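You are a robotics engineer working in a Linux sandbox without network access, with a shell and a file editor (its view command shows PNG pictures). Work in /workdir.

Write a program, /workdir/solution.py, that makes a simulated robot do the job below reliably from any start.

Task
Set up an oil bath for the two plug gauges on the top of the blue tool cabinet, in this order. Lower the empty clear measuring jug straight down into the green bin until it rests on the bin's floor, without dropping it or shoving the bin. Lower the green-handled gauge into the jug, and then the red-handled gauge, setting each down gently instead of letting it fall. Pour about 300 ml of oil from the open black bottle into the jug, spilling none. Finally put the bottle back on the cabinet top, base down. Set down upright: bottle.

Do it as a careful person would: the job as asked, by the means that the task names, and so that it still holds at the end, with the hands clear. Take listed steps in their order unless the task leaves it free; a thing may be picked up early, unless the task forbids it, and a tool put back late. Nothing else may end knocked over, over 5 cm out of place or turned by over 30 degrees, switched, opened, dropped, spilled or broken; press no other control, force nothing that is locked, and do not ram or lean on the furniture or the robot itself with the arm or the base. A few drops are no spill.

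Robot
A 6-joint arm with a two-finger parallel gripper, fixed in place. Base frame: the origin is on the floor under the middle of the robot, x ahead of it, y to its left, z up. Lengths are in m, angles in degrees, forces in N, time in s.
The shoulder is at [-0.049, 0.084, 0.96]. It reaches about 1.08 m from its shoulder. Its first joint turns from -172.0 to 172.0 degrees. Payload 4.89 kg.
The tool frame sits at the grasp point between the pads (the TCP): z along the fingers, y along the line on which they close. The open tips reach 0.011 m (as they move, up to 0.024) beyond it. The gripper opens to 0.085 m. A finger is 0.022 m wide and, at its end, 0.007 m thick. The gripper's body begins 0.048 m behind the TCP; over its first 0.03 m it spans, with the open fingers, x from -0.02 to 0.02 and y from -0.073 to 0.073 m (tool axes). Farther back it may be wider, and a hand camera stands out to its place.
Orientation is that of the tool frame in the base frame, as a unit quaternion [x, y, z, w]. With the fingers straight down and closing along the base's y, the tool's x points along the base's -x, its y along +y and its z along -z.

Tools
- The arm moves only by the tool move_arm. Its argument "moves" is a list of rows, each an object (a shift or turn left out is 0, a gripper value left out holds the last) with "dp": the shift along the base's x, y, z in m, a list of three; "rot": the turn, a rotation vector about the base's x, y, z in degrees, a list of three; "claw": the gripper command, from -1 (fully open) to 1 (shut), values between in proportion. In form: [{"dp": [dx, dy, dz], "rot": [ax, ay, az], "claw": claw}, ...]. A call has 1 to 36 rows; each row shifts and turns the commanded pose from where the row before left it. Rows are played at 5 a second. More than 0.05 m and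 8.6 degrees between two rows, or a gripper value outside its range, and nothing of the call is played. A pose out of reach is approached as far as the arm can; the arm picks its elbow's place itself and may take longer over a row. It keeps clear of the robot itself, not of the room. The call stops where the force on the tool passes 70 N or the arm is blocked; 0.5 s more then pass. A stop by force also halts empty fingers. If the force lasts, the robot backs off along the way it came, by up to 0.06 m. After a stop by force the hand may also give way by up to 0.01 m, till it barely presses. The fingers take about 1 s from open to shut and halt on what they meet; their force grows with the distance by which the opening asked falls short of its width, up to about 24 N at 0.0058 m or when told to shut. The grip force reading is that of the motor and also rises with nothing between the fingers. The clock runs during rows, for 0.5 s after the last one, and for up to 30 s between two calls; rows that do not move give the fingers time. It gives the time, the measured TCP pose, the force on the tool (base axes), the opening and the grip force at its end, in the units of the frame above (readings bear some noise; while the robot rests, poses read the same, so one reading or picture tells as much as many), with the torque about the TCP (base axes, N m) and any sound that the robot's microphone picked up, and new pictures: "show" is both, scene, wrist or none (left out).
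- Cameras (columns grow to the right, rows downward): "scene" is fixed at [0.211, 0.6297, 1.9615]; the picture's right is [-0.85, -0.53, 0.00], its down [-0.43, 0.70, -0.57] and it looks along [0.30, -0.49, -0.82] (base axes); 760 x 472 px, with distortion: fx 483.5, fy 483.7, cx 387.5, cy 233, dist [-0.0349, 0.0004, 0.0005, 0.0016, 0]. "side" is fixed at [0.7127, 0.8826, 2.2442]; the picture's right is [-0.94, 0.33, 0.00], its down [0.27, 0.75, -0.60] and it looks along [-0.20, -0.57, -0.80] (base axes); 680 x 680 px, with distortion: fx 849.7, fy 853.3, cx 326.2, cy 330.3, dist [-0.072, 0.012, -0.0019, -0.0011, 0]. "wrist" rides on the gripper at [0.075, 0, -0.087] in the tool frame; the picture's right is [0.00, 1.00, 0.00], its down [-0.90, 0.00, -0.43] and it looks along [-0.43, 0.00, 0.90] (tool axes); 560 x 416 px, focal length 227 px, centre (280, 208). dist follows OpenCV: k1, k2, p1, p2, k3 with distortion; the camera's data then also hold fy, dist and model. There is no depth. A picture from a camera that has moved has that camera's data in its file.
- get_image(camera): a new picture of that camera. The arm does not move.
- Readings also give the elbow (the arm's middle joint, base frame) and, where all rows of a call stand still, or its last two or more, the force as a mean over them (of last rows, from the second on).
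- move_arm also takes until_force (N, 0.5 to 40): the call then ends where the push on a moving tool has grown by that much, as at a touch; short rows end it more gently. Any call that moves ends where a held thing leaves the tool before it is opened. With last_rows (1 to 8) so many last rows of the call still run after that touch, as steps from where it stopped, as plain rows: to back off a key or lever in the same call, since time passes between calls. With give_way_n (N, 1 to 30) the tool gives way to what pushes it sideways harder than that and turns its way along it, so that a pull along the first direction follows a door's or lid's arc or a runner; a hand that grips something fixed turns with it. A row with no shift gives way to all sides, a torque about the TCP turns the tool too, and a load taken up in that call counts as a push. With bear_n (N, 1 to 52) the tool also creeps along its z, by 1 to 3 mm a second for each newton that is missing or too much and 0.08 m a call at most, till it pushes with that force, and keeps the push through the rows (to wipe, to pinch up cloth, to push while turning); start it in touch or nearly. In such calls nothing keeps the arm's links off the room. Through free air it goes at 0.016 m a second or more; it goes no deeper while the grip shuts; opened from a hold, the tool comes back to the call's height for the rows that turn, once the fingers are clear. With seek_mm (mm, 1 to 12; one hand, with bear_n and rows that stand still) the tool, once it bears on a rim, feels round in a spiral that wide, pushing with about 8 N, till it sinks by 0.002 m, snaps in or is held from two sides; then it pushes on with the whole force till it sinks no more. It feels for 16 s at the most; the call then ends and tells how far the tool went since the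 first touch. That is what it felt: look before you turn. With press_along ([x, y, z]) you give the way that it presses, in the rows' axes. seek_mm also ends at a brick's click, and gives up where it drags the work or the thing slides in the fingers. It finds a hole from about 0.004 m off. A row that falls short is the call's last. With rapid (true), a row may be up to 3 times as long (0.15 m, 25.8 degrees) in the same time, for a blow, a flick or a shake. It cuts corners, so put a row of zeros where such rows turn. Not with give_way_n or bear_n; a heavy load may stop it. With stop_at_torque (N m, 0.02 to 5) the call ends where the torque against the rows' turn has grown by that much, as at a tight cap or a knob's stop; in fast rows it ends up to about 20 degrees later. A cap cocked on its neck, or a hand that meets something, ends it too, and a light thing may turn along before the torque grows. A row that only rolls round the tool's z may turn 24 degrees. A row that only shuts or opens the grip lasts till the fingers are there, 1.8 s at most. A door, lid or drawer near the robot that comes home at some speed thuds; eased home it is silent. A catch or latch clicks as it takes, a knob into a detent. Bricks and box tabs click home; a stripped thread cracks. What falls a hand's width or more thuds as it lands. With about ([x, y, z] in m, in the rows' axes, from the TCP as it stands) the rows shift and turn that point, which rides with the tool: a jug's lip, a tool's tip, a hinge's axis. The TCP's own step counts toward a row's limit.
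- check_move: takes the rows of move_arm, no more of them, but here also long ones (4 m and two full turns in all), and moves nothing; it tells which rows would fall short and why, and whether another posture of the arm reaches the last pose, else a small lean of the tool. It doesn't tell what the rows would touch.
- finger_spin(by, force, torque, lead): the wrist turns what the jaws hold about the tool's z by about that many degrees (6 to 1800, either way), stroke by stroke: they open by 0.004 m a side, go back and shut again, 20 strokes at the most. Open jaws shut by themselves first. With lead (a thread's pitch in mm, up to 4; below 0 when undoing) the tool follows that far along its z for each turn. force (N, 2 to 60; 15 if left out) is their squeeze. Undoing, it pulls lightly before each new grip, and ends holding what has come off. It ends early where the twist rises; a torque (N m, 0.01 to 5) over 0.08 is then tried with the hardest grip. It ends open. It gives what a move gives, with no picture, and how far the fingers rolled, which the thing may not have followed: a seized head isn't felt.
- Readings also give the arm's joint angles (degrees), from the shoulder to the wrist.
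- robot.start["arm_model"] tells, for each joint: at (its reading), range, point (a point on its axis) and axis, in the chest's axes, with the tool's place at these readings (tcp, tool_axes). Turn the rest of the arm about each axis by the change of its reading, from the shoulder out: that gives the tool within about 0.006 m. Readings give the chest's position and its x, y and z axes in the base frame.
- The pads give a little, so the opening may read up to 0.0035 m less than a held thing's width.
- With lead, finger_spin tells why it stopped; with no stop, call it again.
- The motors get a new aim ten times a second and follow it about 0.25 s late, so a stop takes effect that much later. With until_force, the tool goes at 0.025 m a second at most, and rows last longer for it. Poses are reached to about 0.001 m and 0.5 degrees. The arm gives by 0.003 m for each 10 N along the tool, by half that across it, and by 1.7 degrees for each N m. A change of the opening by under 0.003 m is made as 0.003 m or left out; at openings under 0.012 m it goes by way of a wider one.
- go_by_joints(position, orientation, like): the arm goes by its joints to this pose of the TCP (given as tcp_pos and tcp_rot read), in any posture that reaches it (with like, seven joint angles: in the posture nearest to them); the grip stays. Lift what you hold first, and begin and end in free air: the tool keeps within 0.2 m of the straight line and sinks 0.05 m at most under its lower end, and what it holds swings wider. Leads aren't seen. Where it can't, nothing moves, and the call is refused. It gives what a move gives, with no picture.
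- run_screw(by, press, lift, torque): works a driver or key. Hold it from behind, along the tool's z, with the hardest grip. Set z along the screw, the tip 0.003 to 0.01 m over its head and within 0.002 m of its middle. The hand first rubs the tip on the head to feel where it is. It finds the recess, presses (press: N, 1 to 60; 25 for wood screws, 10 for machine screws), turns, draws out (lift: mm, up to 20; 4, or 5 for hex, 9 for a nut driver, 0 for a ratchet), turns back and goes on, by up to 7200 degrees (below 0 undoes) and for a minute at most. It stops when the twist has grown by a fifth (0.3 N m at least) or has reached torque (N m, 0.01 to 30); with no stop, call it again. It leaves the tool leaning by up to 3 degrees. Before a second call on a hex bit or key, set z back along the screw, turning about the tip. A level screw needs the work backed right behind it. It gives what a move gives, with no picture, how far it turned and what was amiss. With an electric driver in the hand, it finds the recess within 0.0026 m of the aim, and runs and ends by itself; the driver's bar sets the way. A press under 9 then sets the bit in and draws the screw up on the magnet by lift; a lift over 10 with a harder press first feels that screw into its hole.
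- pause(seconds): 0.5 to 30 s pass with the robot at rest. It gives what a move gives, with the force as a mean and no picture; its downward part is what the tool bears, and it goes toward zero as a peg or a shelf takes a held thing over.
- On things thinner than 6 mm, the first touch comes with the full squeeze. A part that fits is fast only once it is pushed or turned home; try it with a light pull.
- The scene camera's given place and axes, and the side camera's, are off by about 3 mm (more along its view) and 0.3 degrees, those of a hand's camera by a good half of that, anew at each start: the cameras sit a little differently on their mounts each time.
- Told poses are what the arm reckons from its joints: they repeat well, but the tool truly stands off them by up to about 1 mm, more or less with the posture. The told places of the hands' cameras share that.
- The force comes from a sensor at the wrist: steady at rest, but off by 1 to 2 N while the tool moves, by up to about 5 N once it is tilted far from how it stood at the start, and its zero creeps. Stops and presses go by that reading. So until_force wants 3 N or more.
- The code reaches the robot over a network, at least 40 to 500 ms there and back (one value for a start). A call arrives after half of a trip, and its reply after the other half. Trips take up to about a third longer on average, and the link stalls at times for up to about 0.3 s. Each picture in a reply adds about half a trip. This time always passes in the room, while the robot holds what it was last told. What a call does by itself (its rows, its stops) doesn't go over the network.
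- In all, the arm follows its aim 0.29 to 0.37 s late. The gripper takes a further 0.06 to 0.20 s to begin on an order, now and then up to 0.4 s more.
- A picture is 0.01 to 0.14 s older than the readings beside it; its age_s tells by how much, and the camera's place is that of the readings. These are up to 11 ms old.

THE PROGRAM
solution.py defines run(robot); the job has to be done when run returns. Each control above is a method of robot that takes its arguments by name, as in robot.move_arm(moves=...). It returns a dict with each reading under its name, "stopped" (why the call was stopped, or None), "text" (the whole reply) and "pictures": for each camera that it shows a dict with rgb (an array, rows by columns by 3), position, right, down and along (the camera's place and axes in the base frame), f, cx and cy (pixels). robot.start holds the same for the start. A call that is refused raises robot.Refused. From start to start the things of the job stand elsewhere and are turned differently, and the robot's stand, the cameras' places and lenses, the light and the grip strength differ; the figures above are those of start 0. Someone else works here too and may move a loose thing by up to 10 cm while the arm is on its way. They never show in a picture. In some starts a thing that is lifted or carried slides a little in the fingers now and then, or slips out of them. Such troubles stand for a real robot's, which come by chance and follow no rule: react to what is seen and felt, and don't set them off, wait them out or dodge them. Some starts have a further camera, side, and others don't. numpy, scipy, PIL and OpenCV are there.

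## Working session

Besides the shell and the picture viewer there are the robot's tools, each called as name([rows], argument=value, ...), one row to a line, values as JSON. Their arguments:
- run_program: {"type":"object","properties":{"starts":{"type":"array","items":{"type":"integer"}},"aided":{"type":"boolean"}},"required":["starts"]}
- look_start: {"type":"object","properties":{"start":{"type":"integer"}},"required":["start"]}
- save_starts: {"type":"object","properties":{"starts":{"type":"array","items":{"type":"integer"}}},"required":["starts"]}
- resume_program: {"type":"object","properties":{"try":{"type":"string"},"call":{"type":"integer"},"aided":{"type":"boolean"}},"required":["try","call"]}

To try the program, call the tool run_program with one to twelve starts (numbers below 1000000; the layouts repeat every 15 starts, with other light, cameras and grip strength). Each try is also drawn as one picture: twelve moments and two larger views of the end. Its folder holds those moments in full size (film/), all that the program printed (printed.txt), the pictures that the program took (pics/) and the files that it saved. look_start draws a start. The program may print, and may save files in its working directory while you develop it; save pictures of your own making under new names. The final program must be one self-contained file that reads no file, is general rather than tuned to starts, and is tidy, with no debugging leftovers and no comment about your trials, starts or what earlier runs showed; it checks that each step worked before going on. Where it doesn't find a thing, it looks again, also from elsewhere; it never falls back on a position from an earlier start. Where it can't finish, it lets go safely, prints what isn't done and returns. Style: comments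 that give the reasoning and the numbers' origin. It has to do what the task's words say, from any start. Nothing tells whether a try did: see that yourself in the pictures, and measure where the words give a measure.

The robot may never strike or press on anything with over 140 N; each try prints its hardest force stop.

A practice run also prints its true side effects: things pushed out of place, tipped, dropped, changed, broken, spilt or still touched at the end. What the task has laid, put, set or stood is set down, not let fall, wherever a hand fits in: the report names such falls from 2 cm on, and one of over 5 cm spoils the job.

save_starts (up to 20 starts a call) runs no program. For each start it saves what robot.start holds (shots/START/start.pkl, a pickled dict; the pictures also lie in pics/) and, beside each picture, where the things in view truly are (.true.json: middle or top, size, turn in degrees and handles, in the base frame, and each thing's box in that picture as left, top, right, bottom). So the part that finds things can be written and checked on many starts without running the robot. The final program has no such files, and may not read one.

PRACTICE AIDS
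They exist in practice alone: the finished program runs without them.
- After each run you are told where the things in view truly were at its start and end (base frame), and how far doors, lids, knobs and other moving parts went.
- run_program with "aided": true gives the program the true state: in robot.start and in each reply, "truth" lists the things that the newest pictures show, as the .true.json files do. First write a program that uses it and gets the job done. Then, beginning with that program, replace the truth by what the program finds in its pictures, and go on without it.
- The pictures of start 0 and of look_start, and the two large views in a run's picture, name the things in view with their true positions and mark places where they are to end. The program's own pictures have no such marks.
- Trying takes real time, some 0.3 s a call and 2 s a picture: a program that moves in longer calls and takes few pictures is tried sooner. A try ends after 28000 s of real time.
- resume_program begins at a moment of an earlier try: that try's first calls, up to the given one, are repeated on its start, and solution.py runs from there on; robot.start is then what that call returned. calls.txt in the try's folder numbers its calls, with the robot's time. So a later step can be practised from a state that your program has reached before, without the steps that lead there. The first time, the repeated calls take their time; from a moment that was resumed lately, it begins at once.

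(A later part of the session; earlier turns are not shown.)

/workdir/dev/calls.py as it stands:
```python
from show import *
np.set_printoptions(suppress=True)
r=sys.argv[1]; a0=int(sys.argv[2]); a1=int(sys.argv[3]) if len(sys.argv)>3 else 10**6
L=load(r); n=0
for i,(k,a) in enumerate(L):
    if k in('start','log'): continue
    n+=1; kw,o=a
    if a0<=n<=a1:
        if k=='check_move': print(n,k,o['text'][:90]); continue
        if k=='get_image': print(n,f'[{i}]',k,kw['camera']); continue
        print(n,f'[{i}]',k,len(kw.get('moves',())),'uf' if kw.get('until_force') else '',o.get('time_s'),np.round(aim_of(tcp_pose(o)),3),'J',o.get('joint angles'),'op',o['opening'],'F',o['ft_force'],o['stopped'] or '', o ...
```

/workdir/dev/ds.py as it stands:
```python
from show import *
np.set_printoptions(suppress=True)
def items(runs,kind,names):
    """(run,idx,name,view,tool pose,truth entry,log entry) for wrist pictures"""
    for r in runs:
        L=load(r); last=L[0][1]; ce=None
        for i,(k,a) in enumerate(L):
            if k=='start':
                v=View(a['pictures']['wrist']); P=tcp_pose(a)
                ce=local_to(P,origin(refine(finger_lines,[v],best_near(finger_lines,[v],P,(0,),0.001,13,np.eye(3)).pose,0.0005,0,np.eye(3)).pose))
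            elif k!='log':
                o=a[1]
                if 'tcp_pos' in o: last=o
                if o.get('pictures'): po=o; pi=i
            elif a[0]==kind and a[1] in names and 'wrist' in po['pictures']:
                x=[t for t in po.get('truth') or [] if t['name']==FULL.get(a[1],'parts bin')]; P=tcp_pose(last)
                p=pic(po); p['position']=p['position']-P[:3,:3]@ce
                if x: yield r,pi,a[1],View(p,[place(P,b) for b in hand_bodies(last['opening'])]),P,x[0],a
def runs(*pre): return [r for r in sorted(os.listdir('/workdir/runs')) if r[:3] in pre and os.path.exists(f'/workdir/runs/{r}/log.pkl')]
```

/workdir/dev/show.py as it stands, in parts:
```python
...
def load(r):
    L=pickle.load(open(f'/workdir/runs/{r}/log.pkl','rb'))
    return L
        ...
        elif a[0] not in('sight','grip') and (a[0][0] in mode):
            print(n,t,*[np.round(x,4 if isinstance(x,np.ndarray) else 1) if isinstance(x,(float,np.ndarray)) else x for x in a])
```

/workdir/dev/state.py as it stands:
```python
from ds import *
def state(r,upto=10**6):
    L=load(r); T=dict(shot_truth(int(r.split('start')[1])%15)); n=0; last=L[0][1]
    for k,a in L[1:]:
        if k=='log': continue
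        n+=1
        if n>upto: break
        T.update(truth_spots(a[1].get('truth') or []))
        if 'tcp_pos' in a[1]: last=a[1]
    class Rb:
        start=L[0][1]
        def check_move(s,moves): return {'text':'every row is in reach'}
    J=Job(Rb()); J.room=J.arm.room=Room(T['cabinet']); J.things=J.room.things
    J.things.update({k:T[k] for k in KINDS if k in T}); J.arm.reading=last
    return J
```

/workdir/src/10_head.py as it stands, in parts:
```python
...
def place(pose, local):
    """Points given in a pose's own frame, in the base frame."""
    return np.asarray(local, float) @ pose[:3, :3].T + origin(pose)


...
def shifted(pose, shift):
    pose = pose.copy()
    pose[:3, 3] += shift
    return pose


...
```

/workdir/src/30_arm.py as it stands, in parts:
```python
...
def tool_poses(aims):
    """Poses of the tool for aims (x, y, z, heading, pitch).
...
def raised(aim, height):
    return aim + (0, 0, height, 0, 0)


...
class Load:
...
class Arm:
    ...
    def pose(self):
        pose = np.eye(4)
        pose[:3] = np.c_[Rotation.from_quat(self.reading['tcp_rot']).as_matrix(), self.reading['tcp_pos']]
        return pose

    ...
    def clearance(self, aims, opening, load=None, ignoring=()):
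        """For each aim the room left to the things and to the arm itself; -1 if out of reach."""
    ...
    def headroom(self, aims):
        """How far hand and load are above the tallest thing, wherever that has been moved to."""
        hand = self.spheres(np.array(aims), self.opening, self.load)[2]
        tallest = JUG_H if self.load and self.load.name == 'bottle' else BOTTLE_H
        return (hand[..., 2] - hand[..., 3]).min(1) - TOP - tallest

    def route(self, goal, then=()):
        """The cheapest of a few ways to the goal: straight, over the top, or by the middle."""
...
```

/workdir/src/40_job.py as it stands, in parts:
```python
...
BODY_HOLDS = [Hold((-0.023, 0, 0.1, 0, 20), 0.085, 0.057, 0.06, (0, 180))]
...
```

```bash
cd /workdir; python dev/show.py sgtrmcl 015_start3 015_start4 015_start6 | cut -c1-150; python dev/calls.py 015_start6 112
```

```text
== 015_start3
2 1.2 camera [ 0.0015 -0.0025 -0.003 ] 0.7
15 [16] w sight jug 0.46/0.46 moved 1 jug(+0.8 +0.8 +1.7)
19 [21] w sight jug 0.49/0.49 moved 1 jug(+0.8 +0.0 +1.7)
21 [24] w sight jug 0.42/0.42 moved 1 jug(+0.4 +0.0 +1.7)
23 [27] w sight jug 0.36/0.38 moved 2 jug(+0.4 -0.7 +1.7)
25 [30] w sight jug 0.28/0.33 moved 2 jug(+0.8 -0.7 -0.3)
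30 [36] grip jug 0.31 tilt -0.3 nominal -0.3 d [-0.  0.  1.] true 1 [-1. -1.  1.]
33 [40] grip jug 0.31 tilt -1.4 nominal -0.4 d [0. 0. 1.] true 1 [-0. -1.  1.]
33 [40] w sight bin 0.42/0.42 moved 2 bin(+1.4 +0.1 -0.2)
36 [45] s sight bottle 0.60/0.57 moved 7 bot(+2.7 +9.5 -1.0)
36 [45] s sight bin 0.34/0.34 moved 9 bin(+0.6 +9.5 +0.2)
37 [48] grip jug 0.30 tilt 2.1 nominal 1.1 d [-1.  0.  3.] true 1 [-2.  0.  4.]
37 [48] w sight bin 0.52/0.51 moved 0 bin(+1.7 +0.1 -0.2)
40 [53] grip jug 0.33 tilt -1.9 nominal -0.9 d [-1.  0.  1.] true 1 [-2. -0.  1.]
42 80.1 touch jug True [-0.0001 -0.      0.0012  0.0208 -0.2605] [-0.5, 0.2, 0.5]
43 81.8 released jug [-0.2, 0.4, 0.4]
47 [63] w sight jug 0.51/0.50 moved 4 jug(+0.5 +0.8 -0.5)
47 [63] w sight bin 0.64/0.64 moved 1 bin(+1.4 +1.3 +0.2)
50 [68] w sight green 0.51/0.51 moved 1 gre(+1.6 +2.4 +0.0)
54 [73] w sight green 0.55/0.55 moved 1 gre(+2.0 +1.2 +0.0)
56 [76] w sight green 0.52/0.52 moved 2 gre(+2.0 +0.9 +0.0)
61 [82] grip green 0.41 tilt -0.9 nominal 0.1 d [-1.  0.  0.] true 1 [ 3. -0. -1.]
64 [86] grip green 0.37 tilt -2.0 nominal 0.0 d [-2. -0.  0.] true 1 [ 2. -0. -1.]
64 [86] w sight jug 0.42/0.42 moved 0 jug(+0.5 +1.2 -0.2)
64 [86] w sight bin 0.42/0.42 moved 1 bin(+0.2 +1.6 +0.2)
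67 [92] s sight bottle 0.63/0.63 moved 8 bot(+2.0 +9.9 -1.0)
67 [92] s sight bin 0.33/0.33 moved 8 bin(+1.0 +9.5 +0.5)
68 [95] grip green 0.39 tilt 0.9 nominal 1.9 d [ 1. -1. -0.] true 2 [-2.  3. -0.]
68 [95] w sight jug 0.42/0.42 moved 2 jug(-0.3 -0.3 -0.2)
71 [100] grip green 0.31 tilt -2.1 nominal 0.9 d [ 2. -2.  0.] true 1 [-0.  1. -1.]
73 149.6 touch green True [ 0.     -0.0002  0.0001  0.1543  0.1731] [-0.8, -1.1, -2.1]
74 151.4 released green [-1.3, 0.2, 1.0]
76 [108] w sight green 0.37/0.37 moved 3 gre(-0.4 +1.4 -0.3)
79 [112] w sight red 0.61/0.61 moved 1 red(+1.0 +2.0 +0.0)
83 [117] w sight red 0.67/0.67 moved 1 red(+1.7 +1.3 +0.0)
85 [120] w sight red 0.64/0.64 moved 1 red(+1.7 +0.9 +0.0)
90 [126] grip red 0.57 tilt -0.1 nominal -0.1 d [0. 0. 0.] true 0 [3. 0. 0.]
93 [130] grip red 0.52 tilt 0.1 nominal 0.1 d [-3.  0.  1.] true 0 [0. 1. 0.]
93 [130] w sight jug 0.40/0.40 moved 1 jug(+0.5 +1.7 +1.2)
93 [130] w sight bin 0.45/0.45 moved 0 bin(-0.1 +1.6 +0.2)
93 [130] w sight green 0.29/0.30 moved 5 gre(+4.4 +2.5 -0.3)
96 [137] s sight bottle 0.62/0.62 moved 8 bot(+2.0 +9.9 -1.0)
96 [137] s sight bin 0.33/0.33 moved 8 bin(+1.4 +9.9 +0.7)
97 [140] grip red 0.45 tilt -1.2 nominal -0.2 d [-1.  1.  0.] true 0 [ 1. -1. -0.]
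97 [140] w sight jug 0.33/0.33 moved 1 jug(+0.1 +0.9 +1.2)
100 [145] grip red 0.38 tilt 0.9 nominal 0.9 d [0. 0. 0.] true 1 [ 2. -1. -0.]
102 211.8 touch red True [ 0.0005  0.0002 -0.0002  0.0613 -0.1006] [0.6, 0.5, -2.0]
103 213.4 released red [0.3, -0.3, 1.0]
105 [153] w sight red 0.42/0.42 moved 2 red(+2.5 -0.4 +0.4)
108 [157] w sight bottle 0.62/0.63 moved 2 bot(+0.9 +0.1 -2.0)
120 [170] w sight bottle 0.60/0.61 moved 1 bot(+0.1 +0.1 -0.5)
124 [175] w sight bottle 0.52/0.52 moved 1 bot(+0.9 +0.9 -1.0)
129 [181] grip bottle 0.53 tilt -0.2 nominal -0.2 d [-0. -0. -8.] true 0 [ 1. -0. -2.]
132 [185] s sight bin 0.45/0.45 moved 5 bin(+1.4 +6.9 +1.2)
133 [187] grip bottle 0.52 tilt 4.9 nominal -0.1 d [ 0. -8. -9.] true 0 [ -0. -10.  -2.]
136 [191] grip bottle 0.47 tilt -1.4 nominal -5.4 d [-0. -3. -7.] true 4 [-0. -2. -0.]
138 268.3 touch bottle True [-0.0007  0.0008  0.001   0.2459 -0.1344] [0.4, -0.4, -6.1]
139 270.1 released bottle [-0.1, -0.8, 0.3]
143 [201] w sight bottle 0.55/0.55 moved 5 bot(-1.0 -0.1 -0.8)
147 [206] w sight bottle 0.51/0.57 moved 6 bot(-1.0 -5.8 +0.7)
149 [209] w sight bottle 0.44/0.44 moved 2 bot(-0.6 +1.4 -0.0)
151 [212] w sight bottle 0.44/0.45 moved 8 bot(+0.1 -8.0 +1.7)
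156 [218] grip bottle 0.39 tilt 2.1 nominal 0.1 d [-0.  6. -3.] true 0 [-0. -0. -2.]
== 015_start4
2 1.2 camera [-0.0005 -0.0005  0.001 ] 0.7
15 [16] w sight jug 0.36/0.36 moved 0 jug(+0.3 +0.7 -1.6)
19 [21] w sight jug 0.37/0.38 moved 1 jug(+0.3 +1.4 -1.6)
21 [24] w sight jug 0.19/0.24 moved 1 jug(-0.2 +1.7 +3.4)
26 [30] grip jug 0.32 tilt 1.0 nominal 0.0 d [-0.  1.  3.] true 0 [-1.  3.  3.]
30 [35] grip jug 0.30 tilt -0.7 nominal 0.3 d [0. 0. 1.] true 1 [-0. -1.  2.]
30 [35] w sight bin 0.46/0.46 moved 2 bin(-2.3 +1.5 +0.2)
33 [40] s sight bottle 0.55/0.57 moved 10 bot(+1.3 -11.1 -1.6)
33 [40] s sight bin 0.52/0.52 moved 15 bin(+3.4 -12.0 -0.8)
34 [43] grip jug 0.27 tilt 1.1 nominal 1.1 d [ 2. -0. -1.] true 1 [ 3. -1.  2.]
34 [43] w sight bin 0.49/0.49 moved 2 bin(-2.3 +0.0 +0.2)
37 [48] grip jug 0.27 tilt -1.2 nominal -0.2 d [-0.  0. -2.] true 2 [1. 0. 0.]
39 74.2 touch jug True [-0.0001 -0.0003 -0.0009 -0.0017 -0.2643] [-0.1, 0.1, -1.6]
40 75.8 released jug [0.1, 0.1, -0.2]
44 [58] w sight jug 0.50/0.50 moved 1 jug(+0.6 -0.4 +0.2)
44 [58] w sight bin 0.60/0.60 moved 1 bin(-1.1 +0.0 +0.2)
47 [63] w sight green 0.52/0.52 moved 1 gre(-0.8 -0.3 -0.1)
51 [68] w sight green 0.51/0.51 moved 1 gre(+0.7 -0.3 -0.1)
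53 [71] w sight green 0.48/0.48 moved 2 gre(+1.1 -0.3 -0.1)
58 [77] grip green 0.32 tilt -1.1 nominal -0.1 d [-1.  0.  0.] true 1 [1. 0. 0.]
61 [81] grip green 0.30 tilt -1.2 nominal -0.2 d [-1.  0.  0.] true 1 [ 0. -1.  1.]
61 [81] w sight jug 0.28/0.28 moved 0 jug(+1.0 -0.4 +2.2)
61 [81] w sight bin 0.44/0.44 moved 1 bin(-0.0 +0.0 +0.4)
64 [87] s sight bottle 0.55/0.57 moved 10 bot(+1.3 -11.1 -1.6)
64 [87] s sight bin 0.49/0.49 moved 13 bin(+3.0 -13.1 +0.7)
65 [90] grip green 0.29 tilt 0.8 nominal 0.8 d [0. 0. 0.] true 0 [-0. -1.  0.]
65 [90] w sight jug 0.26/0.30 moved 2 jug(-0.0 +1.1 -1.8)
68 [95] grip green 0.25 tilt -0.1 nominal -0.1 d [0. 0. 0.] true 1 [-1. -1. -0.]
70 132.3 touch green True [-0.0002  0.0002  0.0002 -0.1769 -0.1121] [-1.1, -0.3, -1.7]
71 133.7 released green [-0.7, -0.8, 0.2]
73 [103] w sight green 0.34/0.34 moved 2 gre(-1.8 +0.4 +0.2)
86 [117] w sight red 0.63/0.63 moved 3 red(+0.7 -0.7 +0.0)
88 [120] w sight red 0.60/0.60 moved 4 red(+0.7 -0.4 +0.0)
93 [126] grip red 0.48 tilt -1.0 nominal 0.0 d [-1.  0.  0.] true 0 [-0. -0.  1.]
96 [130] grip red 0.41 tilt 0.3 nominal 0.3 d [-1. -0. -0.] true 0 [-0. -0.  1.]
96 [130] w sight jug 0.29/0.29 moved 1 jug(+0.6 -0.6 +1.9)
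96 [130] w sight bin 0.41/0.41 moved 0 bin(+0.4 +0.0 +0.4)
96 [130] w sight green 0.38/0.38 moved 2 gre(+0.5 -0.3 +0.2)
99 [137] s sight bottle 0.56/0.57 moved 9 bot(+0.2 -10.7 +0.4)
99 [137] s sight bin 0.48/0.48 moved 13 bin(+3.0 -12.7 +0.4)
100 [140] grip red 0.53 tilt -0.1 nominal -0.1 d [-1. -1.  1.] true 0 [-0. -1.  1.]
100 [140] w sight jug 0.34/0.34 moved 1 jug(+1.4 -0.6 +1.9)
103 [145] grip red 0.25 tilt 0.1 nominal 0.1 d [0. 0. 0.] true 0 [ 1. -0.  1.]
105 192.7 touch red True [-0.0007  0.0002  0.0007  0.2359  0.0363] [0.6, 0.2, -2.2]
106 194.1 released red [0.6, 0.1, 0.1]
108 [153] w sight red 0.29/0.29 moved 1 red(+2.6 -0.1 +0.3)
111 [157] w sight bottle 0.47/0.47 moved 2 bot(-0.9 -0.6 +3.2)
115 [162] w sight bottle 0.38/0.38 moved 2 bot(+0.6 -1.7 +2.2)
117 [165] w sight bottle 0.43/0.44 moved 2 bot(+1.3 -0.6 +1.7)
119 [168] w sight bottle 0.46/0.46 moved 2 bot(-2.4 -2.1 +3.4)
121 [171] w sight bottle 0.44/0.44 moved 4 bot(-4.7 -1.7 +0.2)
126 [177] grip bottle 0.48 tilt -0.8 nominal 0.2 d [ 2.  0. -1.] true 1 [-4. -1. -2.]
129 [181] grip bottle 0.55 tilt -1.8 nominal 0.2 d [-1. -2. -2.] true 0 [ 1.  3. -2.]
129 [181] w sight jug 0.20/0.20 moved 2 jug(-0.1 +0.1 +0.4)
129 [181] w sight bin 0.43/0.43 moved 3 bin(-1.9 +1.2 +0.2)
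133 [188] grip bottle 0.59 tilt 0.9 nominal 1.9 d [-3. -1. -3.] true 2 [ 2.  0. -3.]
137 250.0 meter 44 0.0 0.0 3
138 [195] grip bottle 0.41 tilt 40.8 nominal 44.8 d [-2. -1. -2.] true 45 [ 2.  0. -6.]
142 255.1 meter 48.0 0.0 0.0 3
143 [202] grip bottle 0.39 tilt 50.1 nominal 52.1 d [-3. -1. -0.] true 52 [-0. -0. -5.]
147 259.7 meter 52.0 0.0 0.0 3
148 [209] grip bottle 0.40 tilt 50.7 nominal 53.7 d [-3. -1. -1.] true 53 [ 1.  0. -5.]
152 264.6 meter 56.0 0.0 0.0 3
153 [216] grip bottle 0.42 tilt 56.1 nominal 59.1 d [-3. -1. -1.] true 59 [ 0. -0. -6.]
157 269.4 meter 60.0 0.0 0.0 3
158 [223] grip bottle 0.43 tilt 59.8 nominal 62.8 d [-3. -1. -0.] true 63 [-0. -1. -6.]
162 274.3 meter 64.0 0.0 0.0 3
163 [230] grip bottle 0.39 tilt 65.2 nominal 67.2 d [-3. -1.  0.] true 67 [-2. -0. -6.]
167 278.9 meter 68.0 0.0 0.0 3
168 [237] grip bottle 0.42 tilt 66.9 nominal 69.9 d [-4. -1.  1.] true 70 [-2. -0. -5.]
172 283.9 meter 72.0 0.0 0.0 3
173 [244] grip bottle 0.43 tilt 72.2 nominal 75.2 d [-3. -1.  0.] true 75 [-2. -0. -5.]
177 288.7 meter 76.0 0.0 0.0 3
178 [251] grip bottle 0.41 tilt 76.7 nominal 78.7 d [-2. -1. -1.] true 78 [-1. -0. -7.]
183 294.9 meter 80.0 29.6 5.2 4
189 301.7 meter 84.0 97.7 5.9 5
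196 309.6 meter 88.0 173.4 2.1 6
203 317.5 meter 92.0 247.4 5.3 6
207 321.9 meter 94.6 290.5 11.2 3
213 [292] s sight bin 0.21/0.21 moved 16 bin(+3.0 -14.2 -0.6)
214 [294] grip bottle 0.45 tilt 1.1 nominal 2.1 d [ 4.  1. -3.] true 1 [-1. -0. -3.]
217 [298] grip bottle 0.40 tilt 0.1 nominal 1.1 d [-0. -0. -2.] true 1 [-6. -1. -2.]
219 348.7 touch bottle True [-0.0003  0.0001 -0.0015 -0.1917 -0.1702] [-3.3, 1.5, -3.3]
220 350.3 released bottle [-3.3, 1.3, -0.5]
224 [308] w sight bottle 0.44/0.44 moved 6 bot(+1.3 +0.4 +2.4)
230 [315] w sight jug 0.34/0.36 moved 1 jug(+0.6 -0.3 -1.6)
230 363.8 level 0.0 0.3 301.7
== 015_start6
2 1.1 camera [-0.0025 -0.0005  0.    ] 0.7
15 [16] w sight jug 0.42/0.42 moved 1 jug(+0.1 -0.1 +0.2)
19 [21] w sight jug 0.52/0.54 moved 1 jug(-0.7 -0.1 +0.2)
21 [24] w sight jug 0.37/0.36 moved 1 jug(-1.1 -0.4 +0.2)
26 [30] grip jug 0.37 tilt -0.9 nominal 0.1 d [1. 0. 4.] true 0 [1. 1. 3.]
30 [35] grip jug 0.32 tilt 1.2 nominal 0.2 d [-1. -1.  2.] true 0 [-1. -2.  2.]
30 [35] w sight bin 0.55/0.55 moved 2 bin(-2.0 +0.6 +0.2)
33 [40] s sight bottle 0.48/0.48 moved 5 bot(-1.3 -5.5 -1.8)
33 [40] s sight bin 0.42/0.42 moved 8 bin(+2.9 -5.8 +0.2)
34 [43] grip jug 0.36 tilt 0.1 nominal -0.9 d [-1. -1.  3.] true 1 [-2. -1.  3.]
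34 [43] w sight bin 0.61/0.61 moved 1 bin(-0.9 +0.6 +0.2)
37 [48] grip jug 0.40 tilt -1.0 nominal -1.0 d [0. 0. 2.] true 1 [-1. -0.  1.]
39 76.5 touch jug True [ 0.0001 -0.0002  0.0011 -0.1218 -0.2502] [0.6, -0.1, 0.5]
40 78.0 released jug [0.4, 0.3, 0.3]
44 [58] w sight jug 0.52/0.52 moved 1 jug(-0.8 -0.3 +0.5)
44 [58] w sight bin 0.67/0.67 moved 1 bin(-0.5 -0.1 +0.2)
47 [63] w sight green 0.59/0.59 moved 2 gre(+0.1 -0.5 +0.0)
51 [68] w sight green 0.56/0.56 moved 1 gre(+1.2 +0.3 +0.0)
53 [71] w sight green 0.51/0.51 moved 1 gre(+1.2 +0.3 +0.0)
58 [77] grip green 0.29 tilt 0.0 nominal 0.0 d [1. 0. 1.] true 1 [ 1. -0.  1.]
61 [81] grip green 0.34 tilt 0.0 nominal 0.0 d [-0. -0.  1.] true 0 [-0.  0.  0.]
61 [81] w sight jug 0.45/0.45 moved 1 jug(-0.8 +0.4 +1.5)
61 [81] w sight bin 0.53/0.53 moved 0 bin(-0.5 -0.1 +0.5)
64 [87] s sight bottle 0.31/0.24 moved 196 bot(-40.1 +191.2 -46.0)
64 [87] s sight bin 0.42/0.43 moved 7 bin(+2.9 -6.1 +1.2)
65 [90] grip green 0.39 tilt 0.3 nominal 0.3 d [-0.  1.  1.] true 0 [-1.  1.  1.]
65 [90] w sight jug 0.39/0.41 moved 0 jug(-1.2 +0.4 +1.5)
68 [95] grip green 0.28 tilt -1.4 nominal -0.4 d [-0.  1.  1.] true 0 [-1.  2. -0.]
70 135.1 touch green True [-0.0004  0.0002  0.0005  0.0864  0.0048] [1.5, -0.5, -0.7]
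71 136.4 released green [1.2, -1.0, 1.3]
73 [103] w sight green 0.37/0.37 moved 2 gre(-2.2 +1.5 +0.5)
76 [107] w sight red 0.64/0.64 moved 0 red(+0.4 -0.5 +0.0)
80 [112] w sight red 0.62/0.62 moved 1 red(+0.7 -0.9 +0.0)
82 [115] w sight red 0.60/0.60 moved 1 red(+1.1 -0.9 +0.0)
87 [121] grip red 0.54 tilt -0.3 nominal -0.3 d [-1.  0.  1.] true 0 [-0.  0.  1.]
90 [125] grip red 0.43 tilt -0.7 nominal 0.3 d [-1. -0.  0.] true 0 [ 1. -1. -0.]
90 [125] w sight jug 0.43/0.43 moved 1 jug(-1.0 -0.1 +1.5)
90 [125] w sight bin 0.52/0.53 moved 0 bin(-0.5 -0.1 +0.5)
90 [125] w sight green 0.38/0.38 moved 4 gre(+0.8 -0.4 +0.5)
93 [132] s sight bottle 0.37/0.42 moved 30 bot(+10.7 -28.7 -15.0)
96 [136] grip red 0.38 tilt 1.0 nominal 1.0 d [0. 0. 0.] true 1 [ 0. -2.  0.]
96 [136] w sight bottle 0.47/0.47 moved 2 bot(-1.6 +0.5 -0.2)
98 [136] w sight bin 0.40/0.40 moved 7 bin(+3.2 -5.8 +0.5)
99 [142] grip red 0.42 tilt 0.8 nominal 0.8 d [0. 0. 0.] true 1 [ 0. -2. -1.]
99 [142] w sight jug 0.33/0.35 moved 0 jug(-1.0 -0.5 +1.5)
102 [147] grip red 0.18 tilt 1.1 nominal 0.1 d [ 0. -1.  0.] true 0 [ 1. -2.  0.]
104 196.1 touch red True [-0.0005  0.0004 -0.0003  0.1103  0.0157] [-0.1, 1.1, -2.5]
105 197.4 released red [-0.3, 0.9, -0.2]
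107 [155] w sight red 0.29/0.29 moved 2 red(-1.5 -1.7 +0.1)
110 [159] w sight bottle 0.43/0.46 moved 3 bot(-1.3 -2.5 -4.2)
114 [164] w sight bottle 0.64/0.64 moved 3 bot(-0.9 +0.1 -0.2)
116 [167] w sight bottle 0.50/0.50 moved 3 bot(+1.4 -1.4 +0.5)
118 [170] w sight bottle 0.47/0.47 moved 2 bot(+1.0 -1.8 +0.2)
123 [176] grip bottle 0.40 tilt 0.0 nominal 0.0 d [ 0. -0. -2.] true 0 [ 1. -1. -3.]
112 check_move every row is in reach
113 [163] move_arm 26  213.7 [  0.41   -0.036   1.208 -45.505  19.674] J [-2.3, -33.3, 0.0, 140.4, 170.9, 130.1, -162.4] op 0.0851 F [-1.5, 3.1, -1.8]  
114 [164] get_image wrist
115 [166] move_arm 21 uf 219.7 [  0.411  -0.035   1.112 -45.02   20.27 ] J [-2.6, -23.2, 0.0, 151.7, 191.9, 129.2, -162.4] op 0.0851 F [-1.8, 3.9, -1.4]  
116 [167] get_image wrist
117 [169] move_arm 7 uf 222.8 [  0.411  -0.035   1.081 -44.965  19.741] J [-2.6, -16.1, 0.0, 155.0, 202.9, 129.3, -162.8] op 0.0851 F [-2.0, 3.5, -1.7]  
118 [170] get_image wrist
119 [172] move_arm 3 uf 225.1 [  0.41   -0.038   1.08  -40.9    19.805] J [-7.8, -19.7, 0.0, 157.3, 204.4, 120.8, -167.5] op 0.0851 F [-1.7, 2.9, -2.1]  
120 [173] move_arm 12 uf 228.3 [  0.452  -0.076   1.059 -40.891  20.369] J [-17.1, -8.3, 0.0, 155.4, 215.1, 112.2, -171.2] op 0.0851 F [-1.1, 3.2, -2.0]  
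121 [174] move_arm 2  230.6 [  0.452  -0.076   1.06  -40.953  20.336] J [-17.1, -8.2, 0.0, 155.4, 215.3, 112.2, -171.3] op 0.0573 F [-1.8, 3.6, -0.6]  
122 [175] move_arm 5  232.3 [  0.452  -0.075   1.1   -40.913  20.042] J [-16.7, -17.3, 0.0, 152.1, 203.0, 112.7, -171.3] op 0.0573 F [-1.2, 3.0, -9.5]  
123 [176] get_image wrist
124 [178] move_arm 12 uf 249.9 [  0.452  -0.075   1.06  -40.933  19.743] J [-16.7, -7.4, 0.0, 155.5, 216.7, 112.7, -171.4] op 0.0573 F [-1.5, 3.4, -6.4] stopped in row 11: the force on the tool changed by as much as was asked; the commanded pose now lies on the row's line, as far along as the tool got 
125 [179] move_arm 2  251.7 [  0.452  -0.075   1.06  -40.933  19.743] J [-16.7, -7.4, 0.0, 155.5, 216.7, 112.7, -171.4] op 0.0851 F [-1.8, 3.4, -1.7]  
126 [180] move_arm 6  253.6 [  0.408  -0.038   1.08  -40.933  19.743] J [-8.0, -19.8, 0.0, 157.4, 204.6, 120.8, -167.7] op 0.0851 F [-1.4, 2.7, -1.8]  
127 [181] move_arm 5  255.3 [  0.409  -0.039   1.229 -40.923  19.893] J [-7.9, -38.5, 0.0, 139.3, 167.5, 120.8, -167.6] op 0.0851 F [-1.6, 3.3, -2.0]  
```

```bash
cd /workdir; sed -i 's/np.round(x,4 if isinstance(x,np.ndarray) else 1)/np.round(x,4 if isinstance(x,np.ndarray) or abs(x)<1 else 1)/' dev/show.py; python dev/show.py l 015_start4; cat > dev/t15.py <<'E'
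from state import *
for r,n in (('015_start6',123),('015_start3',156)):
    J=state(r,n); arm=J.arm
    arm.load=load_=Load('bottle',np.linalg.inv(tool_poses(BODY_HOLDS[0].aim)),.057)
    J.things['bottle']=shifted(arm.pose@arm.load.grip,(0,0,-.04))
    print(r,np.round(arm.aim,3),arm.clearance([arm.aim,raised(arm.aim,.1),raised(arm.aim,.2)],.057,arm.load))
    pitch=20
    for side in (1,-1):
      gaze = np.array((-0.6, 0.85 * side, 1))
      for distance in np.arange(.3, 0.6, 0.04):
        eye = (0.075, 0, -0.087) + distance * gaze / np.linalg.norm(gaze); o=[]
        for heading in range(0,360,30):
            aim = np.array([0, 0, 0, heading, pitch],float)
            aim[:3] = place(J.things['jug'], (0, 0, 0.09)) - place(tool_poses(aim), eye)
            h,c=arm.headroom([aim])[0], arm.clearance([aim], arm.opening, arm.load)[0]
            if min(h,c)>.02: o.append((heading,arm.route(aim) is not None))
        print(side,round(distance,2),round(h,3),o)
E
python dev/t15.py
```

```text
== 015_start4
230 363.8 level 0.0365 0.3179 301.7
015_start6 [  0.452  -0.075   1.1   -40.913  20.042] [-1. -1. -1.]
1 0.3 -0.063 []
1 0.34 -0.038 []
1 0.38 -0.013 []
1 0.42 0.012 []
1 0.46 0.038 [(30, False), (60, False), (330, False)]
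1 0.5 0.063 [(30, False), (60, False), (330, False)]
1 0.54 0.088 [(30, False), (60, False), (330, False)]
1 0.58 0.113 [(60, False), (330, False)]
-1 0.3 -0.063 []
-1 0.34 -0.038 []
-1 0.38 -0.013 []
-1 0.42 0.012 []
-1 0.46 0.038 [(270, False), (330, False)]
-1 0.5 0.063 [(270, False)]
-1 0.54 0.088 [(270, False)]
-1 0.58 0.113 []
015_start3 [  0.535   0.034   1.1   -86.586  20.062] [-1. -1. -1.]
1 0.3 -0.063 []
1 0.34 -0.038 []
1 0.38 -0.013 []
1 0.42 0.012 []
1 0.46 0.038 [(60, False), (330, False)]
1 0.5 0.063 [(60, False), (330, False)]
1 0.54 0.088 [(60, False), (330, False)]
1 0.58 0.113 [(60, False), (330, False)]
-1 0.3 -0.063 []
-1 0.34 -0.038 []
-1 0.38 -0.013 []
-1 0.42 0.012 []
-1 0.46 0.038 [(270, False)]
-1 0.5 0.063 []
-1 0.54 0.088 [(330, False)]
-1 0.58 0.113 [(300, False), (330, False)]
```

```bash
cd /workdir; ls runs | tr '\n' ' '; ls dev | tr '\n' ' '; python dev/calls.py 015_start3 143 | cut -c1-170; python - <<'E'
import pickle
d=pickle.load(open('shots/3/start.pkl','rb')); print(d['arm_model']['range'])
E
```

```text
002_start0 003_start4 004_start1 005_start1 006_start1 009_start0 009_start10 009_start11 009_start12 009_start13 009_start2 009_start4 009_start5 009_start6 009_start7 009_start8 009_start9 010_start1 011_start1 011_start3 012_start1 012_start10 012_start3 012_start6 013_start3 014_start0 014_start1 014_start4 014_start6 015_start3 015_start4 015_start6 build.sh calls.py cam.py common.py ds.py ed.py fitb.py fitb2.py inhand.py m.png m0.png m1.png m2.png m3.png mont.py mp.py ov.py ov2.py pr.sh show.py src_v1 state.py t0.py t1.py t10.py t11.py t12.py t13.py t14.py t15.py t2.py t3.py t4.py t5.py t6.py t7.py t8.py t9.py t_cab.py tq.py wrap.py x1.py x2.py x3.py x4.py x5.py x6.py x7.py x8.py xlib.py 143 [201] get_image wrist
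144 [203] move_arm 2  279.6 [  0.52   -0.028   1.253 179.755  98.262] J [-22.0, -10.0, 0.0, 85.1, 82.9, 87.1, -21.6] op 0.0853 F [0.0, -0.1, 0.0]  
145 check_move every row is in reach
146 [205] move_arm 21  285.2 [  0.533   0.097   1.209 -88.699  19.924] J [21.2, 12.1, 0.0, 80.2, 49.1, 152.1, -43.4] op 0.0853 F [1.1, 1.4, 0.1]  
147 [206] get_image wrist
148 [208] move_arm 21 uf 291.5 [  0.534   0.098   1.111 -88.858  20.104] J [21.1, 14.3, 0.0, 91.9, 63.2, 152.0, -43.6] op 0.0853 F [0.9, 1.0, 0.1]  
149 [209] get_image wrist
150 [211] move_arm 7 uf 295.7 [  0.533   0.098   1.08  -88.699  20.15 ] J [21.2, 15.6, 0.0, 95.0, 67.5, 152.0, -43.5] op 0.0853 F [0.9, 1.1, 0.5]  
151 [212] get_image wrist
152 [214] move_arm 2 uf 299.4 [  0.531   0.09    1.081 -86.46   19.93 ] J [20.9, 13.4, 0.0, 98.6, 72.8, 153.9, -47.3] op 0.0853 F [0.9, 1.9, -0.1]  
153 [215] move_arm 13 uf 303.0 [  0.535   0.035   1.06  -86.09   19.992] J [15.0, 10.7, 0.0, 107.9, 90.9, 157.2, -60.4] op 0.0853 F [0.6, 3.3, 0.7]  
154 [216] move_arm 2  304.9 [  0.535   0.035   1.06  -86.042  20.056] J [15.0, 10.7, 0.0, 107.9, 90.7, 157.3, -60.2] op 0.0572 F [2.0, 1.3, -0.5]  
155 [217] move_arm 4  306.8 [  0.535   0.034   1.1   -86.586  20.062] J [14.9, 8.4, 0.0, 104.1, 84.0, 157.0, -59.6] op 0.0572 F [1.0, 1.3, -8.6]  
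156 [218] get_image wrist
157 [220] move_arm 12 uf 323.9 [  0.534   0.036   1.061 -86.561  18.484] J [15.4, 11.4, 0.0, 107.0, 86.7, 158.1, -56.4] op 0.0572 F [0.9, 1.1, -8.3] stopped in row 10: th
158 [221] move_arm 2  325.8 [  0.534   0.036   1.061 -86.561  18.484] J [15.4, 11.5, 0.0, 106.9, 86.7, 158.1, -56.4] op 0.0853 F [1.0, 1.2, -0.5]  
159 [222] move_arm 7  328.2 [  0.53    0.093   1.08  -86.448  18.37 ] J [21.3, 14.3, 0.0, 97.9, 69.8, 154.6, -44.7] op 0.0853 F [1.0, 0.7, -0.1]  
160 [223] move_arm 5  330.1 [  0.531   0.093   1.231 -86.449  18.597] J [21.4, 10.3, 0.0, 80.1, 48.3, 154.5, -45.0] op 0.0853 F [0.5, 0.7, -0.6]  
[[-170.0, 170.0], [-95.0, 112.0], [0.0, 0.0], [2.0, 164.0], [-66.0, 273.0], [-170.0, 170.0], [-175.0, 175.0]]
```

```bash
cd /workdir; cat dev/x8.py; cat dev/t12.py | head -40; grep -c . runs/013_start3/printed.txt; head -c 3000 runs/013_start3/printed.txt
```

```text
def _run(robot):
    arm = Arm(robot); rng = np.random.default_rng(0); out = []
    arm.move(np.array([0.5, 0.1, 1.4, 180, 90.]))
    for op in (0.057, 0.085):
      arm.set_opening(op)
      n = 0
      while n < 500:
        b = rng.uniform(-30, 30); r = rng.uniform(0.35, 0.85)
        aim = np.r_[arm.linkage.shoulder[:2] + r * unit(b)[:2], rng.uniform(1.05, 1.4), rng.uniform(0, 360), rng.choice([20, 20, rng.uniform(-85, 20), rng.uniform(-85, 115)])]
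        ok, links, hand = arm.spheres(aim[None], op, None)
        P = tool_poses(aim); c = origin(P) - arm.linkage.hand * P[:3, 2] - arm.linkage.shoulder
        d = np.linalg.norm(hand[0, :, None, :3] - links[0, None, :14, :3], axis=-1) - hand[0, :, None, 3] - links[0, None, :14, 3]
        if not ok[0] and rng.random() < 0.8: continue
        if d.min() > 0.04 and rng.random() < 0.8: continue
        a0 = arm.aim; a0[3] %= 360
        # go out, pitch last
        way = [a0, np.r_[aim[:3], 180, 90], np.r_[aim[:4], 90], np.r_[aim[:4], (90 + aim[4]) / 2], aim]
        ps = tool_poses(np.array(way))
        rows = [{'dp': (origin(q) - origin(p)).tolist(), 'rot': Rotation.from_matrix(q[:3, :3] @ p[:3, :3].T).as_rotvec(degrees=True).tolist()} for p, q in zip(ps, ps[1:])]
        try: t = robot.r.check_move(moves=rows)['text']
        except Exception as e: t = 'REFUSED ' + str(e)
        out.append((op, aim, way, t)); n += 1
    pickle.dump((dict(robot.start, pictures=None), out), open('survey.pkl', 'wb'))
from ds import *
from scipy.optimize import minimize
D=[]
for kind in('grip','sight'):
    for r,i,nm,v,P,x,a in items(runs('012','014'),kind,('green','red')):
        T=upright(np.array(x['centre'])-.0485*UP,0)
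        if x['tilt']<2 and v.pixels_per_m(place(T,(0,0,.05)))>1000 and not(kind=='grip' and nm=='red' and origin(T)[2]<1.0 and origin(T)[1]<0): D.append((nm,v,T))
print(len(D))
def mk(g,nm):
    z0,z1,r,rt,zp,rp=g
    H=np.vstack([ring(r,r,z0,12),ring(r,r,z1,12),ring(rt,rt,.097,12)]); Pt=ring(rp,rp,zp)
    return lambda view,pose:[(*silhouette(view,place(pose,H),48),nm,'inside',20),(*loop(view,place(pose,Pt)),'light','inside',.3)]
g=np.array([34,93,9.8,6,28,17.])
for it in range(2):
    Ts=[]
    for nm,v,T in D:
        Ts.append(best_near(mk(g/1e3,nm),[v],T,(0,),0.0005,5,UP).pose)
    print(np.round(np.mean([origin(a)-origin(b[2]) for a,b in zip(Ts,D)],0)*1e3,2))
    def cost(x): return -sum(match(mk(x/1e3,nm),[v],T,np.zeros((1,3)),.0007)[0][0] for (nm,v,_),T in zip(D,Ts))/len(D)
    res=minimize(cost,g,method='Nelder-Mead',options=dict(xatol=.1,fatol=.01,initial_simplex=g+np.vstack([np.zeros(6),np.diag([2,2,.5,2,1.5,.5])]))); g=res.x
    print(np.round(g,1),res.fun,cost(np.array([28,97,9.8,9.8,28,17.])))
0
```

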